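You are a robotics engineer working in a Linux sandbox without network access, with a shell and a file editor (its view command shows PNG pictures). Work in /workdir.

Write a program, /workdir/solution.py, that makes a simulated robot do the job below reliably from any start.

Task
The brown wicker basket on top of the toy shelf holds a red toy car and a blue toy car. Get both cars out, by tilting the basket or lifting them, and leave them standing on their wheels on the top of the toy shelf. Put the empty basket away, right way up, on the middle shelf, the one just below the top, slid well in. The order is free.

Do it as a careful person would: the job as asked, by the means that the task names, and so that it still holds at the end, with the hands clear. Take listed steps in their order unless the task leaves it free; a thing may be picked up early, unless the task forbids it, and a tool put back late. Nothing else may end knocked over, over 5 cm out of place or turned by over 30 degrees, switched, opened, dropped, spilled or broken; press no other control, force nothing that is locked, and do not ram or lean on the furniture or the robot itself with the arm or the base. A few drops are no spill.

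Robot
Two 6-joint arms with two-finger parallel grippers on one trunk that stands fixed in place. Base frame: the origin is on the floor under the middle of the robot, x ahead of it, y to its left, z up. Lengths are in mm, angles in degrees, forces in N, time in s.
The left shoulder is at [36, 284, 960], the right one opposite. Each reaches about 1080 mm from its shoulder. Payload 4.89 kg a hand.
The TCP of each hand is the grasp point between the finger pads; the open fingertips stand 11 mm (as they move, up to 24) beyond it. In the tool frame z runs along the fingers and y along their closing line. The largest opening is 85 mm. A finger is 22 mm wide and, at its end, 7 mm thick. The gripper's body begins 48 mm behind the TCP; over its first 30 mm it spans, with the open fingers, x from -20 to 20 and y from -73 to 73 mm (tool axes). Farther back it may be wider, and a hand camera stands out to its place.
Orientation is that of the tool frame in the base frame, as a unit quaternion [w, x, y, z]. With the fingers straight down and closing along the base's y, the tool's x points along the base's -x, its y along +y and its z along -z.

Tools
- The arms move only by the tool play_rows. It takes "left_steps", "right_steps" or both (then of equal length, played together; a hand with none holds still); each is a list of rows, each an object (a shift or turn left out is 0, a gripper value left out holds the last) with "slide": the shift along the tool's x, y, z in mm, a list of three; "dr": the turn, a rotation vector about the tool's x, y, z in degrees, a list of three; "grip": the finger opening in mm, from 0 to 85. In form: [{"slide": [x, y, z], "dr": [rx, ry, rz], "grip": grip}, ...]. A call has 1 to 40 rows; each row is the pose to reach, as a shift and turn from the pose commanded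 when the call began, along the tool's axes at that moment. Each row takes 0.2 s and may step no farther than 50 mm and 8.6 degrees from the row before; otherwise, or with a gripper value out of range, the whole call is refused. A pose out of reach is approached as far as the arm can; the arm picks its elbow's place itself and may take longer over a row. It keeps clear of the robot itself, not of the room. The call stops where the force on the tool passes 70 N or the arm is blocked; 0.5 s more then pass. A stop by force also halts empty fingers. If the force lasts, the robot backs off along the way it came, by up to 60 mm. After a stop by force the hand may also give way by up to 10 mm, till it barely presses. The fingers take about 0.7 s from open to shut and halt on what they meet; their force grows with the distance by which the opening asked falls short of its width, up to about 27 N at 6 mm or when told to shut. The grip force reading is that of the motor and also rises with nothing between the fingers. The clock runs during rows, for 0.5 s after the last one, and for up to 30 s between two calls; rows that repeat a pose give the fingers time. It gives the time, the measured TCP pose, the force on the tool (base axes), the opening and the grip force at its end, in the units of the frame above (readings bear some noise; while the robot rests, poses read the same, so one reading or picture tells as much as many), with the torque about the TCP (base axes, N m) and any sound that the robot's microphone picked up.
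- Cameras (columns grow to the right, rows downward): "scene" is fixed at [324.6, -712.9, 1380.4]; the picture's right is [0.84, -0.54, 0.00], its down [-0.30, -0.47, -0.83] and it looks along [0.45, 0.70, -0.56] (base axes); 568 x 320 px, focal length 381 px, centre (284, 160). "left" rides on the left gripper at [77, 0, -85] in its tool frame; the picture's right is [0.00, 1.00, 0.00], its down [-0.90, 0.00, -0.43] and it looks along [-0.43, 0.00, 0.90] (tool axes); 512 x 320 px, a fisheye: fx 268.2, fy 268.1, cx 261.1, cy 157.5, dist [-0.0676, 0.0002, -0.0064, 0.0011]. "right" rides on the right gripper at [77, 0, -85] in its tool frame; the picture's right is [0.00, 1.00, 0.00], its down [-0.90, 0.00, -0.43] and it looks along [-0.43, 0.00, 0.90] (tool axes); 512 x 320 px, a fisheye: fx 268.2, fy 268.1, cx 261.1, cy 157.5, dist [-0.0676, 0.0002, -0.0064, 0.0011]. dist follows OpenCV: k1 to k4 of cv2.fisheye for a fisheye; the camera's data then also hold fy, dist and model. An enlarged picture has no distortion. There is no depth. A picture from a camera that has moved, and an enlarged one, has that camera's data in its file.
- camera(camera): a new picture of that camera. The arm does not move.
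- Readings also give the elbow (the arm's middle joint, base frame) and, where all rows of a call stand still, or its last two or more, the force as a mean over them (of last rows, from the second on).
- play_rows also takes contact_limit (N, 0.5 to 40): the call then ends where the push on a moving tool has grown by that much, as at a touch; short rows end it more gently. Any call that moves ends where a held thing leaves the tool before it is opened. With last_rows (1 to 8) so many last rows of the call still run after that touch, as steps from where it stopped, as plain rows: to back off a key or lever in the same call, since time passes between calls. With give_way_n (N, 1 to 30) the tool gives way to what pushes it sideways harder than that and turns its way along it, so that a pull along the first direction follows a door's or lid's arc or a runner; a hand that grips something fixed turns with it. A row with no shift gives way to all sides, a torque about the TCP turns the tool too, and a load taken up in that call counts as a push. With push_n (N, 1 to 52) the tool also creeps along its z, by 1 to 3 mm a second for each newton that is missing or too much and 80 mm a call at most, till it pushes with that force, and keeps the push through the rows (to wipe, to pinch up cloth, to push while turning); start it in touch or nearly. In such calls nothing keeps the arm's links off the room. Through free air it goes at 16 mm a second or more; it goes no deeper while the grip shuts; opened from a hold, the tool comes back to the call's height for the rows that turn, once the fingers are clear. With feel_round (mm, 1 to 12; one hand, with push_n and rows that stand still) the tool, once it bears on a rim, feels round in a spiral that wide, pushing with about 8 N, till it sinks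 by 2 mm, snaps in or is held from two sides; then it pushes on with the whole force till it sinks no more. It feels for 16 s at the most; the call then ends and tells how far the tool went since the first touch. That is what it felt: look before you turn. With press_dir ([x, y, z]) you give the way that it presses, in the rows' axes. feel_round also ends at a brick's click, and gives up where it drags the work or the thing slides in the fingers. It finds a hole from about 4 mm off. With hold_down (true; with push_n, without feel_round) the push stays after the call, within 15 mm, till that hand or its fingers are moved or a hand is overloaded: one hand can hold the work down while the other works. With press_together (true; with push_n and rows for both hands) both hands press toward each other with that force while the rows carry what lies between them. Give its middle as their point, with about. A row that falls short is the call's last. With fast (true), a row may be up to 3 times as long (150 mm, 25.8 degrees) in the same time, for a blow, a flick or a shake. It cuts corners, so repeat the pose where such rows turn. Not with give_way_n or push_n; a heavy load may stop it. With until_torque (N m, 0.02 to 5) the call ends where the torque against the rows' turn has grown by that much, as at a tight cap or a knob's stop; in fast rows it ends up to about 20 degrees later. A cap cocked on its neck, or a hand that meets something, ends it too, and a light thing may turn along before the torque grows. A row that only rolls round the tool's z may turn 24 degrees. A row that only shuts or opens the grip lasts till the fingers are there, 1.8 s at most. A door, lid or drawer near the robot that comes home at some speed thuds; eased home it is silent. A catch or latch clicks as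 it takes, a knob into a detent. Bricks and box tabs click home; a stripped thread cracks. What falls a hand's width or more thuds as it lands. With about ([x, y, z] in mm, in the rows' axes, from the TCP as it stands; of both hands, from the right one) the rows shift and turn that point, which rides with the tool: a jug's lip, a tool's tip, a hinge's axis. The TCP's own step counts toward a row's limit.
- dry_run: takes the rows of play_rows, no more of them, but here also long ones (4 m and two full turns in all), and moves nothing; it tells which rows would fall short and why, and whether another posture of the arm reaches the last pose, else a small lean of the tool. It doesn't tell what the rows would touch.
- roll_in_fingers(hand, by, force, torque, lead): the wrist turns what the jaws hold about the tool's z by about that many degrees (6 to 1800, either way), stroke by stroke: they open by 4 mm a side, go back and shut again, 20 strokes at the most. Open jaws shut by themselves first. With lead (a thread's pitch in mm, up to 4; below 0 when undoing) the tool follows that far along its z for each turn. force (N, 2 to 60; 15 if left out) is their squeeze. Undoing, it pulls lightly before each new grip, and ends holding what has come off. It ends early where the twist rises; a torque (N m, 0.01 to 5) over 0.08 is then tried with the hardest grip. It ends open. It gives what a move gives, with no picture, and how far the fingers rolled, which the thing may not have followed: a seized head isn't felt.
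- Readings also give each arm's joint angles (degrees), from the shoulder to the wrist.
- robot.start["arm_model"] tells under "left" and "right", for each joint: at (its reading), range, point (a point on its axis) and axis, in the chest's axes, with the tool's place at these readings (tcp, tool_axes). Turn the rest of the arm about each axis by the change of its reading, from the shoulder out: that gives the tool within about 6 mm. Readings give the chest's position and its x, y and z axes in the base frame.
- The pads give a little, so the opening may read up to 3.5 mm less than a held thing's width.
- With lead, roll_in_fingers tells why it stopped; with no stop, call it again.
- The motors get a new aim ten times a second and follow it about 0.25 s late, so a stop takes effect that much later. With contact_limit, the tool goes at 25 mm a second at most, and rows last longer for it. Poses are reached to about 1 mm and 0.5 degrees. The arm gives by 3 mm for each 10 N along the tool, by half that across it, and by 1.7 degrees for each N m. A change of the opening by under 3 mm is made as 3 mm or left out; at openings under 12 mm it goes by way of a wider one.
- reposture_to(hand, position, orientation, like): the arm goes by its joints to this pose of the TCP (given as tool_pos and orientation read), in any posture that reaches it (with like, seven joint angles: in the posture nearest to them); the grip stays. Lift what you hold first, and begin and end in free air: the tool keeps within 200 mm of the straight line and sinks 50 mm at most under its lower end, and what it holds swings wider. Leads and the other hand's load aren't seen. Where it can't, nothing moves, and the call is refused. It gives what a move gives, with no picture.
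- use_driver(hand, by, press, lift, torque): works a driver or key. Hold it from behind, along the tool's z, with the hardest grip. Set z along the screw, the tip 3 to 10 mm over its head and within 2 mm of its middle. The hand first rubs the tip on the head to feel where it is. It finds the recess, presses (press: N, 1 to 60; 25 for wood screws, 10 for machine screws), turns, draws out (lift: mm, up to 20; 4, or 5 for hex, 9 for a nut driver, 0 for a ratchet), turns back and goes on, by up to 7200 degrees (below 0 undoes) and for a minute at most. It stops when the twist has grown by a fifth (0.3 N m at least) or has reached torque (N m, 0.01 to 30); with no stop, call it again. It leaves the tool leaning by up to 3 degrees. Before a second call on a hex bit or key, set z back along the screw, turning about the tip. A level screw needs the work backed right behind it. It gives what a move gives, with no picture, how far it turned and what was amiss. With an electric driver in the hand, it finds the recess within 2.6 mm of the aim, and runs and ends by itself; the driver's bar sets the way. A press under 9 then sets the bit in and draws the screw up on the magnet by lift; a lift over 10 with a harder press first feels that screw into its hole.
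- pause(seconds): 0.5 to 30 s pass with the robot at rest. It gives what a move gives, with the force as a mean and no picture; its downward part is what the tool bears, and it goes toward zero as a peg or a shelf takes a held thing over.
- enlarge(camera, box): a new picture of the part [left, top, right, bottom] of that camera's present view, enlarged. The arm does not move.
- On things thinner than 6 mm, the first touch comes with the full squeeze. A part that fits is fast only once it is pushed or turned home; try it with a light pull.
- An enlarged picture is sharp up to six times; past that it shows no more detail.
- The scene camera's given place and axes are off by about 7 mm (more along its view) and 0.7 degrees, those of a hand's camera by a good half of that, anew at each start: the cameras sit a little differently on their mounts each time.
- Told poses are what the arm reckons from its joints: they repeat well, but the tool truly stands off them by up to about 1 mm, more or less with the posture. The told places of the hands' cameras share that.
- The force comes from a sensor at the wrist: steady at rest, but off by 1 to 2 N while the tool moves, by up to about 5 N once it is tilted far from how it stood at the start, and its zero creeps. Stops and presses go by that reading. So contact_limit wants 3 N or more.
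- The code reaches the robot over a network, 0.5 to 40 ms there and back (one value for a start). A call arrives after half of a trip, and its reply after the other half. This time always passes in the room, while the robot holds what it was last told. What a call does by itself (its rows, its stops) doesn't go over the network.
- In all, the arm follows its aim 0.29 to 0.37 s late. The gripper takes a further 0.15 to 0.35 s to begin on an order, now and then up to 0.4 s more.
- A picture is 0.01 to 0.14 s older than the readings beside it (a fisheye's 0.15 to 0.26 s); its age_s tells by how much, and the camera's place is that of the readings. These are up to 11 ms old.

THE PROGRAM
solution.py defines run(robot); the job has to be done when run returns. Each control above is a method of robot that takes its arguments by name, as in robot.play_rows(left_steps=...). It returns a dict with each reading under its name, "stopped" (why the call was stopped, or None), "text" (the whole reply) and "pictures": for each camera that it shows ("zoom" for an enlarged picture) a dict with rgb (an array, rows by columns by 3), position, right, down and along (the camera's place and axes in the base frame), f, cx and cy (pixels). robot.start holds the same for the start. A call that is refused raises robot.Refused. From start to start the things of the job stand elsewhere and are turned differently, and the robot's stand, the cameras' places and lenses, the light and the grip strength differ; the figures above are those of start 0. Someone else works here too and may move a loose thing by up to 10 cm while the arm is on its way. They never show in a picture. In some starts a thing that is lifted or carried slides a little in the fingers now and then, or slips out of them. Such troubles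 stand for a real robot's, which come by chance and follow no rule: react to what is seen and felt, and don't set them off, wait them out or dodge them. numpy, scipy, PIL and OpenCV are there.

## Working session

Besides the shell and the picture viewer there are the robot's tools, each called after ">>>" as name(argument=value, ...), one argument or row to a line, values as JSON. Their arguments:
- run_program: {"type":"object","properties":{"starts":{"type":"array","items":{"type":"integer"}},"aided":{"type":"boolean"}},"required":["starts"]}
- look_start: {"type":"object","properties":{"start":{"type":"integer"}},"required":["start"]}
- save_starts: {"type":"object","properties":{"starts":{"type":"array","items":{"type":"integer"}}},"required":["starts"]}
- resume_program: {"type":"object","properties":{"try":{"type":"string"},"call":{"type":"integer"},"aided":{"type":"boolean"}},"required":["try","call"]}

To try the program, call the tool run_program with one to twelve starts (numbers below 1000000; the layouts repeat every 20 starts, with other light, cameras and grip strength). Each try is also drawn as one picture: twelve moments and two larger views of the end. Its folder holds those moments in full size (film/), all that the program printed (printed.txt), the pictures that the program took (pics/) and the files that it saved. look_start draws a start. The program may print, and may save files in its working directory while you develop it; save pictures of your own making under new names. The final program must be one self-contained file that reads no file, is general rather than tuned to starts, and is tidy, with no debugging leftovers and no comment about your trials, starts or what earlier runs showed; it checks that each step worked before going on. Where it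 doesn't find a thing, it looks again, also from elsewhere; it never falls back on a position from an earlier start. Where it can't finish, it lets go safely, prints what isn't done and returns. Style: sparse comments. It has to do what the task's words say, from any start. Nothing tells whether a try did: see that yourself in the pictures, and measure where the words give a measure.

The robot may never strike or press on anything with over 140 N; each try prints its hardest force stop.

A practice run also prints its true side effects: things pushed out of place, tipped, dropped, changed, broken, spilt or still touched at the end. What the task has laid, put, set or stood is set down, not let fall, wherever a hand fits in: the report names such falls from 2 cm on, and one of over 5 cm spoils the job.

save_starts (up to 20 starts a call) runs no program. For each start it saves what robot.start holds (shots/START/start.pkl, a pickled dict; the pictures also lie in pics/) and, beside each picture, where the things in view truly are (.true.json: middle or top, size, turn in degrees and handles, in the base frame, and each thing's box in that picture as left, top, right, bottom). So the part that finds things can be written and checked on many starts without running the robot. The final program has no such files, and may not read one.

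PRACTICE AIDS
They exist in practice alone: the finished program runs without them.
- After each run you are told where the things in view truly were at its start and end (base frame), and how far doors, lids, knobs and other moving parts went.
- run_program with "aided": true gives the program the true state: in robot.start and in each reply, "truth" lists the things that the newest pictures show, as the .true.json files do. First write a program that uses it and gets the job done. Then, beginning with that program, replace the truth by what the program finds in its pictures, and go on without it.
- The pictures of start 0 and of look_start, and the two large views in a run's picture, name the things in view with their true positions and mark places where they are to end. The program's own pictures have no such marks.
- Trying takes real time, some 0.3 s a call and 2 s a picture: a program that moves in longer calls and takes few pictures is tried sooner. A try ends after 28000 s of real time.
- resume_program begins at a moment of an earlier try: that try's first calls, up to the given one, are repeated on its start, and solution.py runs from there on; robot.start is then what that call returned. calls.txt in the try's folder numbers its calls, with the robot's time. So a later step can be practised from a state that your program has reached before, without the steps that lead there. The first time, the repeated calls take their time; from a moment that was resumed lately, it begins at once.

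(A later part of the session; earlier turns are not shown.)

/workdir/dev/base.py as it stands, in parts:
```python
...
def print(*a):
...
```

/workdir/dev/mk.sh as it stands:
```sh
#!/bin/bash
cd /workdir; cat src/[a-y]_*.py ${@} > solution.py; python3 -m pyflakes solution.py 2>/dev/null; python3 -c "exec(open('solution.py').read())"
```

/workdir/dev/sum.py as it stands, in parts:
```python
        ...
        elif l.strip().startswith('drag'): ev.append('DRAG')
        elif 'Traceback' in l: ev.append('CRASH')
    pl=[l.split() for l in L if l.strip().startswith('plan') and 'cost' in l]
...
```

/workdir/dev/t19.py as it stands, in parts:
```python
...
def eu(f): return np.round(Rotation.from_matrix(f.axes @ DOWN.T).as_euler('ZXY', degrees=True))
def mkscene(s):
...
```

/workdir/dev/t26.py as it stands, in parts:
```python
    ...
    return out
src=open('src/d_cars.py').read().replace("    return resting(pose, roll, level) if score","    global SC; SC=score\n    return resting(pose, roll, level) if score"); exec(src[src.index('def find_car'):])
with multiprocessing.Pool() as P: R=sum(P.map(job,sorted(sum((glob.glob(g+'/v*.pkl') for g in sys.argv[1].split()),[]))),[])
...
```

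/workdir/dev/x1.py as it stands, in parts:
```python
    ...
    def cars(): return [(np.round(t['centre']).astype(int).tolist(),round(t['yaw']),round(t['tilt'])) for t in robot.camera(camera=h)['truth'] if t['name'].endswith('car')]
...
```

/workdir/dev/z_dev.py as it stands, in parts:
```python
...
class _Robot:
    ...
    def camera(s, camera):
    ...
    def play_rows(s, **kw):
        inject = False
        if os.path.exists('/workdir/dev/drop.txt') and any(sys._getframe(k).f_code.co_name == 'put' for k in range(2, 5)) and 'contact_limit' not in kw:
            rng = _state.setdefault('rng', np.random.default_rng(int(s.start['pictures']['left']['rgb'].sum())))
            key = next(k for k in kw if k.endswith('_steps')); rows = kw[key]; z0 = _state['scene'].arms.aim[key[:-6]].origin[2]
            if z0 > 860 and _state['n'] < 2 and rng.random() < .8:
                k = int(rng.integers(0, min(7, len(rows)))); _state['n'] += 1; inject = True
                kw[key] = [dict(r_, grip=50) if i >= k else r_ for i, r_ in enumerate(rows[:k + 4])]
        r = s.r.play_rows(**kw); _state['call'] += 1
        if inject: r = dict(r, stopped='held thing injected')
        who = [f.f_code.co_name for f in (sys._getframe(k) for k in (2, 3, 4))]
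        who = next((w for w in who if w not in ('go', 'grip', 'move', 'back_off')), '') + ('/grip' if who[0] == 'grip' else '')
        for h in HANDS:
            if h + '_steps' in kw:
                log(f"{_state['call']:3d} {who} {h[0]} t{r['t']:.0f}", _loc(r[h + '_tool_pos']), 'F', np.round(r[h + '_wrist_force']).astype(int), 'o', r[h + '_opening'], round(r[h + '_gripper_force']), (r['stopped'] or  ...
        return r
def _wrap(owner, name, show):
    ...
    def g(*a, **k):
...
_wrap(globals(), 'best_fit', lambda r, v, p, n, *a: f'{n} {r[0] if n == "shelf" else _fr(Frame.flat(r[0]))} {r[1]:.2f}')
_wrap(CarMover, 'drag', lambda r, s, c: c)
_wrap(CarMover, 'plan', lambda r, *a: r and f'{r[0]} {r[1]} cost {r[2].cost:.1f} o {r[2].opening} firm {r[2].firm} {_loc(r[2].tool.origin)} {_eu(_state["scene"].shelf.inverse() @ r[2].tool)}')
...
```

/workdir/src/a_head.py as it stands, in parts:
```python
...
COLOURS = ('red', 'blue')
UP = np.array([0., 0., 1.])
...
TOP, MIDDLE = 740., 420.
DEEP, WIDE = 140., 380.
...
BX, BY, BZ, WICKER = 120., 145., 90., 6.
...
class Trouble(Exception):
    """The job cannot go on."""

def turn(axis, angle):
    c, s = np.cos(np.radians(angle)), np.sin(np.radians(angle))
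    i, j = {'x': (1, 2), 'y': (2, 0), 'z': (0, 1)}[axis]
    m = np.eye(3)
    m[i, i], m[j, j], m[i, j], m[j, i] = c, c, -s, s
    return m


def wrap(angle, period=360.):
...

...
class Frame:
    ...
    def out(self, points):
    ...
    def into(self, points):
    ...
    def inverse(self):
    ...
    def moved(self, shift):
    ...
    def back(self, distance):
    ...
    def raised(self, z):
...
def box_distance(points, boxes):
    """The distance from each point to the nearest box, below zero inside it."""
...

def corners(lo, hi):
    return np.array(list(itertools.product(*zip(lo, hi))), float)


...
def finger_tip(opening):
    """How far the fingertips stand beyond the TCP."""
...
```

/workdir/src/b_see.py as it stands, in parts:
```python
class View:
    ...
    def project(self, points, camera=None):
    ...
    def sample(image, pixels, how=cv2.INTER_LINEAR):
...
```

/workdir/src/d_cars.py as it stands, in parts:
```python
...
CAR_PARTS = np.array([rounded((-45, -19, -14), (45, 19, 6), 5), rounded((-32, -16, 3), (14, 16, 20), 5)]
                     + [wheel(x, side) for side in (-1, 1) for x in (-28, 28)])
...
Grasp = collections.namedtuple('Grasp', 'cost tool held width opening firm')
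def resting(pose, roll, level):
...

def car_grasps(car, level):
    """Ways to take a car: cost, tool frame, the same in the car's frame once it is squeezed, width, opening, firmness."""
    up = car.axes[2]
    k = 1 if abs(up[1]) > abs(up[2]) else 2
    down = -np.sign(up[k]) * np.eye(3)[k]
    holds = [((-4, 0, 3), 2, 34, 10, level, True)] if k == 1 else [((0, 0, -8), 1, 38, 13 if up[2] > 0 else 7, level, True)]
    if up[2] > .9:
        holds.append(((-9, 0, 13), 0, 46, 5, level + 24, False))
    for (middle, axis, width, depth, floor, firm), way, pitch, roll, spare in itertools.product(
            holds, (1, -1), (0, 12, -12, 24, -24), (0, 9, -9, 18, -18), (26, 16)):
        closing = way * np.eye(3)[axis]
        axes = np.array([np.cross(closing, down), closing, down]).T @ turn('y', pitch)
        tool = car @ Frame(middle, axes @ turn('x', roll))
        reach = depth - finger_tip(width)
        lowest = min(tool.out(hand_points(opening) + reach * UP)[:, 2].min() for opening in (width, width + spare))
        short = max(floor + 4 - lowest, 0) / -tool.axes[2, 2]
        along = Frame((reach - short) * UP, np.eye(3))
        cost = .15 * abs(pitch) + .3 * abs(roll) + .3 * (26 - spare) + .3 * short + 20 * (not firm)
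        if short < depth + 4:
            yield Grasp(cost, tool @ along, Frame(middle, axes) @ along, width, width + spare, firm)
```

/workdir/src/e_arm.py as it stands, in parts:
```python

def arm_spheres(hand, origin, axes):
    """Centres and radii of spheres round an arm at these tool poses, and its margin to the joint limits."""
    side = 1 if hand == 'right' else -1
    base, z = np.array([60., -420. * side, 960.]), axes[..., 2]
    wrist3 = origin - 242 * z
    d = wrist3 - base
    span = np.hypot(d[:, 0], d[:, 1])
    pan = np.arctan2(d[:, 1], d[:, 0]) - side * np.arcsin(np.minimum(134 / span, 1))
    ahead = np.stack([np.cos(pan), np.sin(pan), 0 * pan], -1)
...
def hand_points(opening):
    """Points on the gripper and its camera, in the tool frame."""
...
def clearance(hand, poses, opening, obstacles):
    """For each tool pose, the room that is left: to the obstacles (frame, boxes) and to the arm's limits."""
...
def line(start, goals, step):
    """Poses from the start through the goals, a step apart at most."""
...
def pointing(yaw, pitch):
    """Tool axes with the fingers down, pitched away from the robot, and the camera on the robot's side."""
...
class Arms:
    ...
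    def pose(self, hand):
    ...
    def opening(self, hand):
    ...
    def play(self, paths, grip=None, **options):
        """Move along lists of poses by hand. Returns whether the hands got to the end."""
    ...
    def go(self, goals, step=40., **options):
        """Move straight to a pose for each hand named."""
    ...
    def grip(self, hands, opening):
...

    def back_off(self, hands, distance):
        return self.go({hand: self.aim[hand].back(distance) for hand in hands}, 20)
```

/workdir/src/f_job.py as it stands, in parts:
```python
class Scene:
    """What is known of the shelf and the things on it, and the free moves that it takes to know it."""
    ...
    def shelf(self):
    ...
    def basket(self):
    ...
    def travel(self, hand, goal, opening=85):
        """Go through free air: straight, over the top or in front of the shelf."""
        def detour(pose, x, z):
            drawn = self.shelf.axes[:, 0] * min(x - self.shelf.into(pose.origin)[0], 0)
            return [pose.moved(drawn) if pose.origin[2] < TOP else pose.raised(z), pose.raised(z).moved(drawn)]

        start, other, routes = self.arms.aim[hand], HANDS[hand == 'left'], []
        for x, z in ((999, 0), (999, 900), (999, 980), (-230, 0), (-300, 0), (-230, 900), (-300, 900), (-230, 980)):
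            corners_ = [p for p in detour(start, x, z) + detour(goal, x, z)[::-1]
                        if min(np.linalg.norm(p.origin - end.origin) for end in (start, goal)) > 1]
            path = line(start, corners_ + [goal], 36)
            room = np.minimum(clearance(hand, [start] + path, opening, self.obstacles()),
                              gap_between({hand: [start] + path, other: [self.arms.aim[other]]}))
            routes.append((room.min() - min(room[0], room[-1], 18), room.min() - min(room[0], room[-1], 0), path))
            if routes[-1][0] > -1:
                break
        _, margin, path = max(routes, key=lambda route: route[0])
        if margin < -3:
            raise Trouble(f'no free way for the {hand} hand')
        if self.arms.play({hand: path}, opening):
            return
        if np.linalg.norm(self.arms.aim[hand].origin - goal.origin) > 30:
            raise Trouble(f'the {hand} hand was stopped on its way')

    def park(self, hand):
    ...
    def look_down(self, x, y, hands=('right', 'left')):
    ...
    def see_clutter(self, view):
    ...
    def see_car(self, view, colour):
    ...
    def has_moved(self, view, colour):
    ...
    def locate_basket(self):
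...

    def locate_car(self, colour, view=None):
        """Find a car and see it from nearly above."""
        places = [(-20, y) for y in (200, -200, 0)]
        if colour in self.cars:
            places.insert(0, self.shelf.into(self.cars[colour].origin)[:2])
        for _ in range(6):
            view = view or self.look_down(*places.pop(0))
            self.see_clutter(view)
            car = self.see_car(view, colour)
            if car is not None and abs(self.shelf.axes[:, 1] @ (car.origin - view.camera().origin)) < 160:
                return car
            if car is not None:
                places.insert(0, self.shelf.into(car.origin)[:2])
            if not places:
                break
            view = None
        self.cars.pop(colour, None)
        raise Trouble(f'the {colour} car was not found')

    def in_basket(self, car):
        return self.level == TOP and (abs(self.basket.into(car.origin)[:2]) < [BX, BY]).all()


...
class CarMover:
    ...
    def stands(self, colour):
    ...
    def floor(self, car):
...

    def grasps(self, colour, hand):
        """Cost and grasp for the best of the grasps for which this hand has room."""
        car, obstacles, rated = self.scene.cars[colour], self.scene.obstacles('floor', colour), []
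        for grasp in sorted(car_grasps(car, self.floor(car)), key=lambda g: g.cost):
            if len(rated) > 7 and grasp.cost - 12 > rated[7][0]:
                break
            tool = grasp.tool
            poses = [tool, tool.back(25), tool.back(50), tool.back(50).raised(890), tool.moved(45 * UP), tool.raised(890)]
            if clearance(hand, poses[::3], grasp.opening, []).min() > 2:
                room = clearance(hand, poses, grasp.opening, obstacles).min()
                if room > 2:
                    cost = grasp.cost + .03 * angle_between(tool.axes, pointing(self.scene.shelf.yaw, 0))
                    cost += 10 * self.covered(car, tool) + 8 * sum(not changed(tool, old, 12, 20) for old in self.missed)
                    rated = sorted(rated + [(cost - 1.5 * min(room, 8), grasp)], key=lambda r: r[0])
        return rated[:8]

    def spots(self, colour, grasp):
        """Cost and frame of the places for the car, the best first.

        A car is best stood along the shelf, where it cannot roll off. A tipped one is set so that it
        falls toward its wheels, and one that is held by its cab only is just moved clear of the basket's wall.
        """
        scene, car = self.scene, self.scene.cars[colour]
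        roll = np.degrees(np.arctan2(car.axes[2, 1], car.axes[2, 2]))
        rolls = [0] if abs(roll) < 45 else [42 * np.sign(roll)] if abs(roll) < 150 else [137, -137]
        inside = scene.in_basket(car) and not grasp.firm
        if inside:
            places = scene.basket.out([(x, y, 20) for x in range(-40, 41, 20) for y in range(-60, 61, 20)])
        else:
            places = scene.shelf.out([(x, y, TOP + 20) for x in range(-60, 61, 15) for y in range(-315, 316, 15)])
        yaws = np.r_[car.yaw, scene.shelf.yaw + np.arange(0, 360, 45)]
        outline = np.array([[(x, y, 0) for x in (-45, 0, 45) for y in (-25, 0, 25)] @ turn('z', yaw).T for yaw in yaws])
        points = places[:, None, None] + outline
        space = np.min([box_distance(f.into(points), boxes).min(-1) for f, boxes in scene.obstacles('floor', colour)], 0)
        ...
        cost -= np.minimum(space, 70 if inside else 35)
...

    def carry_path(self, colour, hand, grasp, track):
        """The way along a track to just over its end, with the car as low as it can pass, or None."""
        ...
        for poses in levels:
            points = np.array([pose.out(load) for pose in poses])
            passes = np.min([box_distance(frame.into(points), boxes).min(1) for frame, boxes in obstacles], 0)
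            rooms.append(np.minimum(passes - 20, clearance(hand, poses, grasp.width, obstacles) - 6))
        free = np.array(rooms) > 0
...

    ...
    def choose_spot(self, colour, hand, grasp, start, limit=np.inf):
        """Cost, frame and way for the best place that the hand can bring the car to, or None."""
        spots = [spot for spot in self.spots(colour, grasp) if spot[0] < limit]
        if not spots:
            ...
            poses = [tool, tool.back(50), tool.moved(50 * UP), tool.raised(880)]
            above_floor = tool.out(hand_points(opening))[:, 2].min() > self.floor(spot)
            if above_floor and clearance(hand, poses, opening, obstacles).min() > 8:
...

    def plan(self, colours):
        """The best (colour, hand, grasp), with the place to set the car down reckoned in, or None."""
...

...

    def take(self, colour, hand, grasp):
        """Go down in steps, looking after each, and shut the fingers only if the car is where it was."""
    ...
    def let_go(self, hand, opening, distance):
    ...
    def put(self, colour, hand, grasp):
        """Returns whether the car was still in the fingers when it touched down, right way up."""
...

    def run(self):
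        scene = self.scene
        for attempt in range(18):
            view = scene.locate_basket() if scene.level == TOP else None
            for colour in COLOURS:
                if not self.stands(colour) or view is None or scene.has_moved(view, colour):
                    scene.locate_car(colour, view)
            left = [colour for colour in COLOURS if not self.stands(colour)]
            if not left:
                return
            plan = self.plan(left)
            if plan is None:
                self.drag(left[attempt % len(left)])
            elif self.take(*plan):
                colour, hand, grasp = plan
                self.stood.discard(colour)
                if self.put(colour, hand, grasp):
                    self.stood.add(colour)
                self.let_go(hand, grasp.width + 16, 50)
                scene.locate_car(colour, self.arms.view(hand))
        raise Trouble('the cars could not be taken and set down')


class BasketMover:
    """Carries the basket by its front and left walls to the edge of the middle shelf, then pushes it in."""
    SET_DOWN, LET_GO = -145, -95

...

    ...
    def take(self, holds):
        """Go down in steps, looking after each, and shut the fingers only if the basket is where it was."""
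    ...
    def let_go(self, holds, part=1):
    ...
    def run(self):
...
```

```bash
cd /workdir; python3 - <<'EOF'
s=open('src/d_cars.py').read()
i=s.index("def car_grasps"); j=s.index("def arm_spheres") if "def arm_spheres" in s else len(s)
s=s[:i]+'''def car_holds(up):
    """Where fingers can pinch a car: middle, closing axis, width, depth, the tips' least height. The first is firm."""
    if abs(up[1]) > abs(up[2]):
        return [((-3, 0, 3), 2, 34, 10, 4), ((-26, 0, 0), 2, 40, 10, 4), ((28, 0, -7), 2, 26, 10, 4)]
    holds = [((0, 0, -8), 1, 38, 13 if up[2] > 0 else 7, 4)] + [((x, 0, -8), 1, 50, 6, 4) for x in (-28, 28)]
    return holds + [((-9, 0, 13), 0, 46, 5, 28)] * int(up[2] > 0)


def car_grasps(car, level):
    """Ways to take a car. `held` is the tool in the car's frame once the squeeze has set the car square."""
    up = car.axes[2]
    k = 1 if abs(up[1]) > abs(up[2]) else 2
    down = -np.sign(up[k]) * np.eye(3)[k]
    for (n, (middle, axis, width, depth, height)), way, pitch, lean, spare in itertools.product(
            enumerate(car_holds(up)), (1, -1), (0, 12, -12, 24, -24, 36, -36), (0, 9, -9, 18, -18), (26, 16)):
        closing = way * np.eye(3)[axis]
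        axes = np.array([np.cross(closing, down), closing, down]).T @ turn('y', pitch)
        tool = car @ Frame(middle, axes @ turn('x', lean))
        reach = depth - finger_tip(width)
        lowest = min(tool.out(hand_points(opening) + reach * UP)[:, 2].min() for opening in (width, width + spare))
        short = max(level + height - lowest, 0) / -tool.axes[2, 2]
        along = Frame((reach - short) * UP, np.eye(3))
        cost = .15 * abs(pitch) + .3 * abs(lean) + .3 * (26 - spare) + .3 * short + 3 * (n > 0)
        firm = n == 0 and abs(pitch) < 30 and (abs(lean) < 10 or up[2] > .9)
        if short < depth + 4:
            yield Grasp(cost, tool @ along, Frame(middle, axes) @ along, width, width + spare, firm)
'''+s[j:]
open('src/d_cars.py','w').write(s)

s=open('src/f_job.py').read()
def rep(a,b,new):
    global s
    i=s.index(a); j=s.index(b,i); s=s[:i]+new+s[j:]
rep("    def locate_car(self","    def in_basket",'''    def locate_car(self, colour, view=None):
        """Find a car and see the whole of it from nearly above. One that is not found is forgotten."""
        places = [(-20, 200), (-20, -200), (60, 0), (-90, 0), (60, 300), (60, -300)]
        known = [self.basket] * (self.level == TOP) + [self.cars[colour]] * (colour in self.cars)
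        for thing in known:
            places.insert(0, self.shelf.into(thing.origin)[:2])
        followed = 0
        while view or places:
            view = view or self.look_down(*places.pop(0))
            self.see_clutter(view)
            car = self.see_car(view, colour)
            if car is not None:
                shown = view.sample(view.valid, view.project(car.out(CAR_PARTS[:1])), cv2.INTER_NEAREST).mean()
                aside = abs(self.shelf.axes[:, 1] @ (car.origin - view.camera().origin))
                if shown > .9 and aside < 160 or followed > 1:
                    return
                followed += 1
                places.insert(0, self.shelf.into(car.origin)[:2])
            view = None
        self.cars.pop(colour, None)

''')
s=s.replace('''    def grasps(self, colour, hand):''','''    def grasps(self, colour, hand, firm):''')
s=s.replace('''        for grasp in sorted(car_grasps(car, self.floor(car)), key=lambda g: g.cost):
''','''        for grasp in sorted((g for g in car_grasps(car, self.floor(car)) if g.firm >= firm), key=lambda g: g.cost):
''')
rep("    def spots(self","    def carry_path",'''    def spots(self, colour):
        """Cost and frame of the places for the car on the shelf's top, the best first.

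        A car is best stood along the shelf, where it cannot roll off. A tipped one is set so that it
        falls toward its wheels.
        """
        scene, car = self.scene, self.scene.cars[colour]
        roll = np.degrees(np.arctan2(car.axes[2, 1], car.axes[2, 2]))
        rolls = [0] if abs(roll) < 45 else [42 * np.sign(roll)] if abs(roll) < 150 else [137, -137]
        places = scene.shelf.out([(x, y, TOP + 20) for x in range(-60, 61, 15) for y in range(-315, 316, 15)])
        yaws = np.r_[car.yaw, scene.shelf.yaw + np.arange(0, 360, 45)]
        outline = [(x, y, 0) for x in (-45, 0, 45) for y in (-25, 0, 25)]
        points = places[:, None, None] + np.array([outline @ turn('z', yaw).T for yaw in yaws])
        space = distance_to(points, scene.obstacles('floor', colour)).min(-1)
        cost = .1 * abs(wrap(yaws - car.yaw)) + .03 * np.linalg.norm(places - car.origin, axis=1)[:, None]
        cost += .3 * abs(scene.shelf.into(places)[:, :1] - 15) + .5 * abs(wrap(yaws - scene.shelf.yaw - 90, 180))
        cost -= np.minimum(space, 35)
        if scene.level == TOP:
            away = box_distance(scene.basket.into(points), [((-BX - 300, -BY, 0), (BX, BY, BZ))]).min(-1)
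            last = any(self.stands(other) for other in COLOURS if other != colour)
            cost += .4 * abs(away - (55 if last else 180))
            space = np.minimum(space, away - 23)
        order = sorted(np.argwhere(space > 22), key=lambda at: cost[tuple(at)])[:900]
        return [(cost[i, j], resting((*places[i, :2], yaws[j]), r, TOP)) for i, j in order for r in rolls]

''')
s=s.replace("self.spots(colour, grasp)","self.spots(colour)").replace("> self.floor(spot)","> TOP")
s=s.replace('''            points = np.array([pose.out(load) for pose in poses])
            passes = np.min([box_distance(frame.into(points), boxes).min(1) for frame, boxes in obstacles], 0)
''','''            passes = distance_to(np.array([pose.out(load) for pose in poses]), obstacles).min(1)
''')
rep("    def plan(self, colours)","    def take(self, colour",'''    def options(self, colours, firm):
        options = [(cost + 4 * (hand == 'left'), colour, hand, grasp)
                   for colour in colours for hand in HANDS for cost, grasp in self.grasps(colour, hand, firm)]
        return sorted(options, key=lambda option: option[0])

    def plan(self, colours):
        """The best (colour, hand, grasp), with the place to set the car down reckoned in, or None."""
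        best, least = None, np.inf
        for cost, colour, hand, grasp in self.options(colours, True):
            choice = self.choose_spot(colour, hand, grasp, grasp.tool, (least - cost) / .3)
            if choice is not None:
                best, least = (colour, hand, grasp), cost + .3 * choice[0] - 1
        return best

    def shifts(self, colour):
        """Short level moves that bring a car into the open, the best first."""
        scene, car, rated = self.scene, self.scene.cars[colour], []
        obstacles, body = scene.obstacles('floor', colour), car.out(CAR_PARTS.reshape(-1, 3))
        middle = scene.basket.origin if scene.in_basket(car) else scene.shelf.origin
        for angle, length in itertools.product(range(0, 360, 20), (30, 55, 80)):
            shift = length * turn('z', angle)[:, 0]
            space = [distance_to(body + t * shift, obstacles).min() for t in (0, .25, .5, .75, 1)]
            on_top = (abs(scene.shelf.into(car.origin + shift)[:2]) < [DEEP - 55, WIDE]).all()
            if min(space[1:]) > min(space[0], 8) - 1 and (on_top or scene.in_basket(car)):
                rated.append((.4 * np.linalg.norm(car.origin + shift - middle) - min(space[-1], 60), shift))
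        return [shift for _, shift in sorted(rated, key=lambda r: r[0])]

    def slide(self, colour):
        """Slide a car that no hand can lift into the open, pinched wherever the fingers reach it."""
        arms, obstacles = self.arms, self.scene.obstacles('floor', colour)
        for shift, (_, _, hand, grasp) in itertools.product(self.shifts(colour)[:12], self.options([colour], False)):
            end = grasp.tool.moved(shift)
            poses = [grasp.tool.moved(shift / 2), end, end.back(50), end.back(50).raised(890)]
            if clearance(hand, poses, grasp.width + 16, obstacles).min() > 2:
                if self.take(colour, hand, grasp):
                    path = [arms.aim[hand].moved(step) for step in (2 * UP, shift + 2 * UP, shift)]
                    arms.play({hand: line(arms.aim[hand], path, 10)}, contact_limit=8)
                    self.let_go(hand, grasp.width + 16, 50)
                return True
        return False

    def drag(self, colour):
        """Draw a car into the open with the shut fingers pressed lightly on it."""
        scene, arms, car = self.scene, self.arms, self.scene.cars[colour]
        obstacles = scene.obstacles('floor', colour)
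        top = np.r_[car.out([-9, 0, 0])[:2], car.out(CAR_PARTS)[..., 2].max() - 4]
        for shift, pitch, hand, yaw in itertools.product(self.shifts(colour), (0, 15, 30), HANDS[::-1], (0, -45, 45, -90, 90, 180)):
            touch = Frame(top, pointing(scene.shelf.yaw, pitch) @ turn('z', yaw)).back(finger_tip(0))
            poses = [touch.moved(t * shift + z * UP) for t in (0, .5, 1) for z in (-6, 40, 110)]
            if clearance(hand, poses, 0, obstacles).min() > 4:
                scene.park(other_hand(hand))
                scene.travel(hand, poses[2], 0)
                arms.go({hand: poses[1]}, 25)
                if not arms.go({hand: touch.moved(-14 * UP)}, 10, contact_limit=3):
                    arms.go({hand: arms.aim[hand].moved(shift)}, 8, push_n=5)
                arms.go({hand: arms.aim[hand].raised(900)}, 25)
                return True
        return False

''')
rep('''    def run(self):
        scene = self.scene
        for attempt in range(18)''','class BasketMover','''    def run(self):
        scene = self.scene
        for attempt in range(18):
            view = scene.locate_basket() if scene.level == TOP else None
            for colour in COLOURS:
                if not self.stands(colour) or view is None or scene.has_moved(view, colour):
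                    scene.locate_car(colour, view)
            left = [colour for colour in scene.cars if not self.stands(colour)]
            if not left:
                return
            plan = self.plan(left)
            if plan is None:
                left = left[::-1] if attempt % 2 else left
                if not any(free(colour) for free in (self.slide, self.drag) for colour in left):
                    raise Trouble(f'no hand can get at the {left[0]} car')
            elif self.take(*plan):
                colour, hand, grasp = plan
                self.stood.discard(colour)
                if self.put(colour, hand, grasp):
                    self.stood.add(colour)
                self.let_go(hand, grasp.width + 16, 50)
                scene.see_car(self.arms.view(hand), colour)
        raise Trouble('the cars could not be taken and set down')


''')
s=s.replace("HANDS[hand == 'left']","other_hand(hand)").replace("corners_","bends")
open('src/f_job.py','w').write(s)

s=open('src/a_head.py').read()
s=s.replace('''def turn(axis, angle):''','''def other_hand(hand):
    return HANDS[hand == 'left']


def turn(axis, angle):''')
s=s.replace('''def corners(lo, hi):''','''def distance_to(points, obstacles):
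    return np.min([box_distance(frame.into(points), boxes) for frame, boxes in obstacles], 0)


def corners(lo, hi):''')
open('src/a_head.py','w').write(s)
s=open('src/e_arm.py').read()
s=s[:s.index("    def back_off")].rstrip()+"\n"
open('src/e_arm.py','w').write(s)
EOF
grep -n "def arm_spheres" src/*; tail -5 src/d_cars.py; head -4 src/e_arm.py
```

```text
src/e_arm.py:3:def arm_spheres(hand, origin, axes):
        along = Frame((reach - short) * UP, np.eye(3))
        cost = .15 * abs(pitch) + .3 * abs(lean) + .3 * (26 - spare) + .3 * short + 3 * (n > 0)
        firm = n == 0 and abs(pitch) < 30 and (abs(lean) < 10 or up[2] > .9)
        if short < depth + 4:
            yield Grasp(cost, tool @ along, Frame(middle, axes) @ along, width, width + spare, firm)


def arm_spheres(hand, origin, axes):
    """Centres and radii of spheres round an arm at these tool poses, and its margin to the joint limits."""
```

```bash
cd /workdir; cat > src/g_run.py <<'EOF'


def release(scene):
    """Lower whatever the hands still hold till it touches, let it go and take the hands away."""
    arms = scene.arms
    hands = [hand for hand in HANDS if arms.holds(hand, 2.5, 70)]
    if hands:
        drop = (min(arms.aim[hand].origin[2] for hand in hands) - 30) * UP
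        arms.go({hand: arms.aim[hand].moved(-drop) for hand in hands}, 20, contact_limit=4)
        for hand in hands:
            arms.grip([hand], min(arms.opening(hand) + 25, 85))
        arms.go({hand: arms.aim[hand].back(70) for hand in hands}, 20, contact_limit=8)


def attempt(scene, step):
    try:
        step()
        return True
    except (Trouble, scene.arms.robot.Refused) as trouble:
        print(f'Trouble: {trouble}.')
        release(scene)
        return False


def run(robot):
    scene = Scene(robot)
    cars, put_away = CarMover(scene), False
    if attempt(scene, scene.survey):
        attempt(scene, cars.run)
        if 'basket' in scene.poses and not any(map(scene.in_basket, scene.cars.values())):
            put_away = attempt(scene, BasketMover(scene).run)
            attempt(scene, cars.run)
    undone = [f'the {colour} car is not stood on the top' for colour in COLOURS if not cars.stands(colour)]
    undone += ['the basket is not put away'] * (not put_away)
    if undone:
        print(f'Not done: {", ".join(undone)}.')
    else:
        print('Done: both cars stand on the top, the basket is on the middle shelf.')
EOF
python3 - <<'EOF'
s=open('dev/z_dev.py').read()
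s=s.replace("_wrap(CarMover, 'drag', lambda r, s, c: c)","_wrap(CarMover, 'drag', lambda r, s, c: f'{c} {r}')\n_wrap(CarMover, 'slide', lambda r, s, c: f'{c} {r}')")
s=s.replace("who = [f.f_code.co_name for f in (sys._getframe(k) for k in (2, 3, 4))]","who = [f.f_code.co_name for f in (sys._getframe(k) for k in (1, 2, 3, 4))][1:]")
open('dev/z_dev.py','w').write(s)
s=open('dev/sum.py').read()
s=s.replace("        elif 'Traceback'","        elif l.strip().startswith('slide'): ev.append('SLIDE'+l.split()[2][0])\n        elif 'Traceback'")
open('dev/sum.py','w').write(s)
EOF
dev/mk.sh dev/z_dev.py; cat > dev/t27.py <<'EOF'
# offline: random car poses, how often plan / slide exist
exec(open('dev/t19.py').read().split("PATHS=[]")[0])
import sys, multiprocessing
def job(seed):
    rng=np.random.default_rng(seed); s=int(rng.integers(20)); sc=mkscene(s); cm=CarMover(sc); del sc.cars['blue']
    roll=rng.choice([0,0,115,-115,180])
    for _ in range(1000):
        inside=seed%2
        p=sc.basket.out([rng.uniform(-100,100),rng.uniform(-125,125),0]) if inside else sc.shelf.out([rng.uniform(-125,125),rng.uniform(-100,340),0])
        car=resting([*p[:2],rng.uniform(0,360)],roll,TOP+6*inside)
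        if sc.in_basket(car)==inside and distance_to(car.out(CAR_PARTS),sc.obstacles('floor','red')).min()>0: break
    sc.cars['red']=car; start=(sc.basket if inside else sc.shelf).into(car.origin)[:2],round(wrap(car.yaw-sc.shelf.yaw)); ev=''; t=time.time()
    class A:
        aim={}
        def play(s,paths,**k):
            for h,p in paths.items(): sc.cars['red']=sc.cars['red'].moved(p[-1].origin-s.aim[h].origin)
        def go(s,g,*a,push_n=None,**k):
            for h,p in g.items():
                if push_n: sc.cars['red']=sc.cars['red'].moved(p.origin-s.aim[h].origin)
                s.aim[h]=p
    cm.arms=A(); cm.take=lambda c,h,g:(A.aim.__setitem__(h,g.tool),True)[1]; cm.let_go=lambda *a:0; sc.park=sc.travel=lambda *a:0
    for k in range(4):
        if cm.plan(['red']): ev+='P'; break
        if cm.slide('red'): ev+='S'
        elif cm.drag('red'): ev+='D'
        else: ev+='X'; break
    return ev,s,inside,roll,start,round(time.time()-t,1)
with multiprocessing.Pool() as P: R=P.map(job,range(int(sys.argv[1])))
print(collections.Counter((r[2],r[0]) for r in R), max(r[-1] for r in R))
for r in R:
    if r[0][-1]!='P' or 'D' in r[0]: print(*r)
EOF
time python3 dev/t27.py 200
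```

```text
Counter({(0, 'P'): 87, (1, 'P'): 74, (1, 'SP'): 14, (1, 'DP'): 9, (0, 'SP'): 8, (0, 'DP'): 2, (0, 'SSSS'): 2, (1, 'DSP'): 1, (1, 'DSSS'): 1, (1, 'SSSS'): 1, (0, 'X'): 1}) 7.4
DP 18 1 -115 (array([-40. ,  93.4]), -43) 1.7
DP 17 1 180 (array([71.1, 77.8]), 94) 2.5
DP 15 0 -115 (array([ 83.4, 141.1]), -10) 1.4
DP 19 1 180 (array([ 74.1, -70.4]), 83) 2.0
DP 15 1 115 (array([-62.7, -84.9]), 2) 1.5
DP 11 0 180 (array([104.6, 225.5]), -84) 2.1
DSP 1 1 115 (array([-57.7, 103. ]), 175) 2.8
DSSS 11 1 115 (array([68.3, 62.5]), 74) 2.5
SSSS 14 0 115 (array([ 63.3, 100.8]), 3) 3.0
DP 8 1 115 (array([ 15.6, -89.5]), 27) 1.5
SSSS 18 1 115 (array([-30. ,  71.5]), 68) 2.4
DP 10 1 -115 (array([-46.3,  92.6]), 75) 2.3
DP 13 1 180 (array([ 16.2, 105.1]), 3) 2.2
SSSS 1 0 115 (array([33.3, 59.8]), 82) 4.3
DP 14 1 115 (array([   5.3, -106.4]), 16) 1.5
X 16 0 -115 (array([65.7,  0.4]), 155) 0.9
DP 8 1 -115 (array([-86. , -36.5]), 108) 2.1
real	1m40.659s
user	3m13.853s
sys	0m1.994s
```

```bash
cd /workdir; cat > dev/t28.py <<'EOF'
exec(open('dev/t19.py').read().split("PATHS=[]")[0])
for s,inside,xy,yaw,roll in ((14,0,(0,130),3,115),(18,1,(0,0),68,115),(1,0,(0,140),82,115),(11,1,(0,0),74,115)):
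    sc=mkscene(s); cm=CarMover(sc); del sc.cars['blue']
    p=(sc.basket if inside else sc.shelf).out([*xy,0]); sc.cars['red']=resting([*p[:2],sc.shelf.yaw+yaw],roll,TOP+6*inside)
    print('---',s,sc.poses['shelf'],sc.shelf.into(sc.basket.origin))
    for cost,c,h,g in cm.options(['red'],True):
        spots=cm.spots(c); tools=[sp@g.held for _,sp in spots]
        reach=np.minimum(clearance(h,tools,85,[]),clearance(h,[t.raised(880) for t in tools],85,[]))
        ch=cm.choose_spot(c,h,g,g.tool)
        print(h,round(cost),eu(sc.shelf.inverse()@g.tool),len(spots),(reach>8).sum(),sorted({int(wrap(spots[k][1].yaw-sc.shelf.yaw)) for k in np.flatnonzero(reach>8)}),ch and round(ch[0]))
EOF
python3 dev/t28.py
```

```text
--- 14 [ 725. -100.    0.] [  -5. -138.  740.]
right -10 [ 3. 25.  0.] 811 415 [-180, -135, 0, 3, 45, 90, 135] -12
right -9 [ 3. 16.  0.] 811 419 [-180, -135, 0, 3, 45, 90, 135] -12
right -8 [  3.  25. -12.] 811 372 [-180, -135, 0, 3, 45, 90, 135] -7
right -8 [ 3. 25. 12.] 811 421 [-180, -135, 45, 90, 135] -12
right -8 [ 3. 25.  0.] 811 415 [-180, -135, 0, 3, 45, 90, 135] -12
right -7 [  1.  16. -11.] 811 377 [-180, -135, 0, 3, 45, 90, 135] -2
right -7 [ 5. 16. 11.] 811 421 [-180, -135, 45, 90, 135] -12
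left -6 [ 3. 25.  0.] 811 624 [-180, -135, -90, -45, 0, 3, 45, 90, 135] -12
right -6 [ 3. 16.  0.] 811 419 [-180, -135, 0, 3, 45, 90, 135] -12
left -5 [ 3. 16.  0.] 811 627 [-180, -135, -90, -45, 0, 3, 45, 90, 135] -12
left -4 [  3.  25. -12.] 811 539 [-180, -135, -90, -45, 0, 3, 45, 90, 135] -12
left -4 [ 3. 25.  0.] 811 626 [-180, -135, -90, -45, 0, 3, 45, 90, 135] -12
left -3 [  1.  16. -11.] 811 545 [-180, -135, -90, -45, 0, 3, 45, 90, 135] -12
left -3 [ 5. 16. 11.] 811 638 [-180, -135, -90, -45, 0, 3, 45, 90, 135] -12
left -2 [-177.  -25.    0.] 811 473 [-180, -135, -90, -45, 0, 3, 45, 90, 135] -12
left -2 [ 3. 16.  0.] 811 627 [-180, -135, -90, -45, 0, 3, 45, 90, 135] -12
--- 18 [831.  53.  45.] [-54.4 -89.8 740. ]
--- 1 [760. -18.  45.] [-40.3 -89.8 740. ]
right 1 [-100.  -16.   11.] 614 376 [-180, -45, 0, 45, 82, 90, 135] -7
right 3 [ 80.  16. -11.] 614 410 [-180, -45, 0, 45, 82, 90, 135] -7
right 4 [-100.  -16.   11.] 614 376 [-180, -45, 0, 45, 82, 90, 135] -7
right 6 [ 80.  16. -11.] 614 410 [-180, -45, 0, 45, 82, 90, 135] -7
right 11 [ 78.  17. -23.] 614 355 [-180, -45, 0, 45, 82, 90] -7
right 14 [ 78.  17. -23.] 614 355 [-180, -45, 0, 45, 82, 90] -7
--- 11 [831.  53.  45.] [-44.5 -89.8 740. ]
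```

```bash
cd /workdir; python3 - <<'EOF'
s=open('src/d_cars.py').read()
s=s.replace("firm = n == 0 and abs(pitch) < 30 and (abs(lean) < 10 or up[2] > .9)","firm = n == 0 and abs(pitch) < 30 and (abs(lean) < 10 or up[2] > -.9)")
s=s.replace("cost = .15 * abs(pitch) + .3 * abs(lean) + .3","cost = .15 * abs(pitch) + (.3 if up[2] > .9 else .5) * abs(lean) + .3")
open('src/d_cars.py','w').write(s)
EOF
time python3 dev/t27.py 300 | grep -v "^DP"; dev/mk.sh dev/z_dev.py; ls dev/*.txt
```

```text
Counter({(0, 'P'): 132, (1, 'P'): 121, (1, 'DP'): 14, (1, 'SP'): 13, (0, 'SP'): 13, (0, 'DP'): 2, (0, 'X'): 2, (1, 'DSSS'): 1, (0, 'SSSS'): 1, (1, 'X'): 1}) 7.5
DSSS 11 1 115 (array([68.3, 62.5]), 74) 2.6
SSSS 1 0 115 (array([33.3, 59.8]), 82) 4.8
X 16 0 -115 (array([65.7,  0.4]), 155) 0.9
X 11 0 0 (array([100.2,  45.5]), -81) 1.1
X 14 1 0 (array([-82.1,  76.9]), -97) 2.2
real	2m28.599s
user	4m36.844s
sys	0m2.945s
ls: cannot access 'dev/*.txt': No such file or directory
```

```bash
cd /workdir; cat > dev/t28.py <<'EOF'
exec(open('dev/t19.py').read().split("PATHS=[]")[0])
for s,inside,xy,yaw,roll in ((14,1,(-82.1,76.9),-97,0),(11,0,(100.2,45.5),-81,0),(16,0,(65.7,.4),155,-115)):
    sc=mkscene(s); cm=CarMover(sc); del sc.cars['blue']
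    p=(sc.basket if inside else sc.shelf).out([*xy,0]); car=sc.cars['red']=resting([*p[:2],sc.shelf.yaw+yaw],roll,TOP+6*inside)
    print('---',s,sc.poses['shelf'],sc.shelf.into(sc.basket.origin),sc.basket.yaw-sc.shelf.yaw)
    S=cm.shifts('red'); print(len(S),[(x@sc.shelf.axes)[:2] for x in S[:4]],len(cm.options(['red'],False)))
    ob=sc.obstacles('floor','red'); top = np.r_[car.out([-9, 0, 0])[:2], car.out(CAR_PARTS)[..., 2].max() - 4]
    for pitch in (0,15,30):
      print(pitch,[np.round([clearance(h,[Frame(top, pointing(sc.shelf.yaw, pitch) @ turn('z', yaw)).back(finger_tip(0)).moved(z*UP) for z in (-6,40,110)],0,ob).min() for yaw in (0,-45,45,-90,90,180)]) for h in HANDS])
EOF
python3 dev/t28.py
```

```text
--- 14 [ 725. -100.    0.] [  -5. -138.  740.] 0.0
16 [array([ 61.3, -51.4]), array([ 40. , -69.3]), array([ 75.2, -27.4]), array([ 42.1, -35.4])] 0
0 [array([ 1., -0., -0.,  1.,  1.,  1.]), array([ 1., -0., -0.,  1.,  1.,  1.])]
15 [array([-1., -3., -3., -3., -3., -1.]), array([-1., -3., -3., -3., -3., -1.])]
30 [array([-2., -3., -3., -3., -3., -2.]), array([-2., -3., -3., -3., -3., -2.])]
--- 11 [831.  53.  45.] [-44.5 -89.8 740. ] 0.0
0 [] 0
0 [array([-76., -76., -76., -76., -76., -76.]), array([-95., -95., -95., -95., -95., -95.])]
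15 [array([-19., -19., -19., -19., -19., -19.]), array([-23., -23., -23., -23., -23., -23.])]
30 [array([-2., -3., -3., -3., -3., -2.]), array([-2., -3., -3., -3., -3., -2.])]
--- 16 [831.  53.  45.] [-54.4 -89.8 740. ] 0.0
1 [array([ -7.8, -29. ])] 0
0 [array([-62., -62., -62., -62., -62., -62.]), array([-85., -85., -85., -85., -85., -85.])]
15 [array([-4., -4., -4., -4., -4., -4.]), array([-14., -14., -14., -14., -14., -14.])]
30 [array([-2., -3., -3., -3., -3., -2.]), array([-2., -3., -3., -3., -3., -2.])]
```

```bash
cd /workdir; sed -i 's/for z in (-6, 40, 110)\]/for z in (0, 40, 110)]/' src/f_job.py; dev/mk.sh dev/z_dev.py
```

```text
(no output)
```

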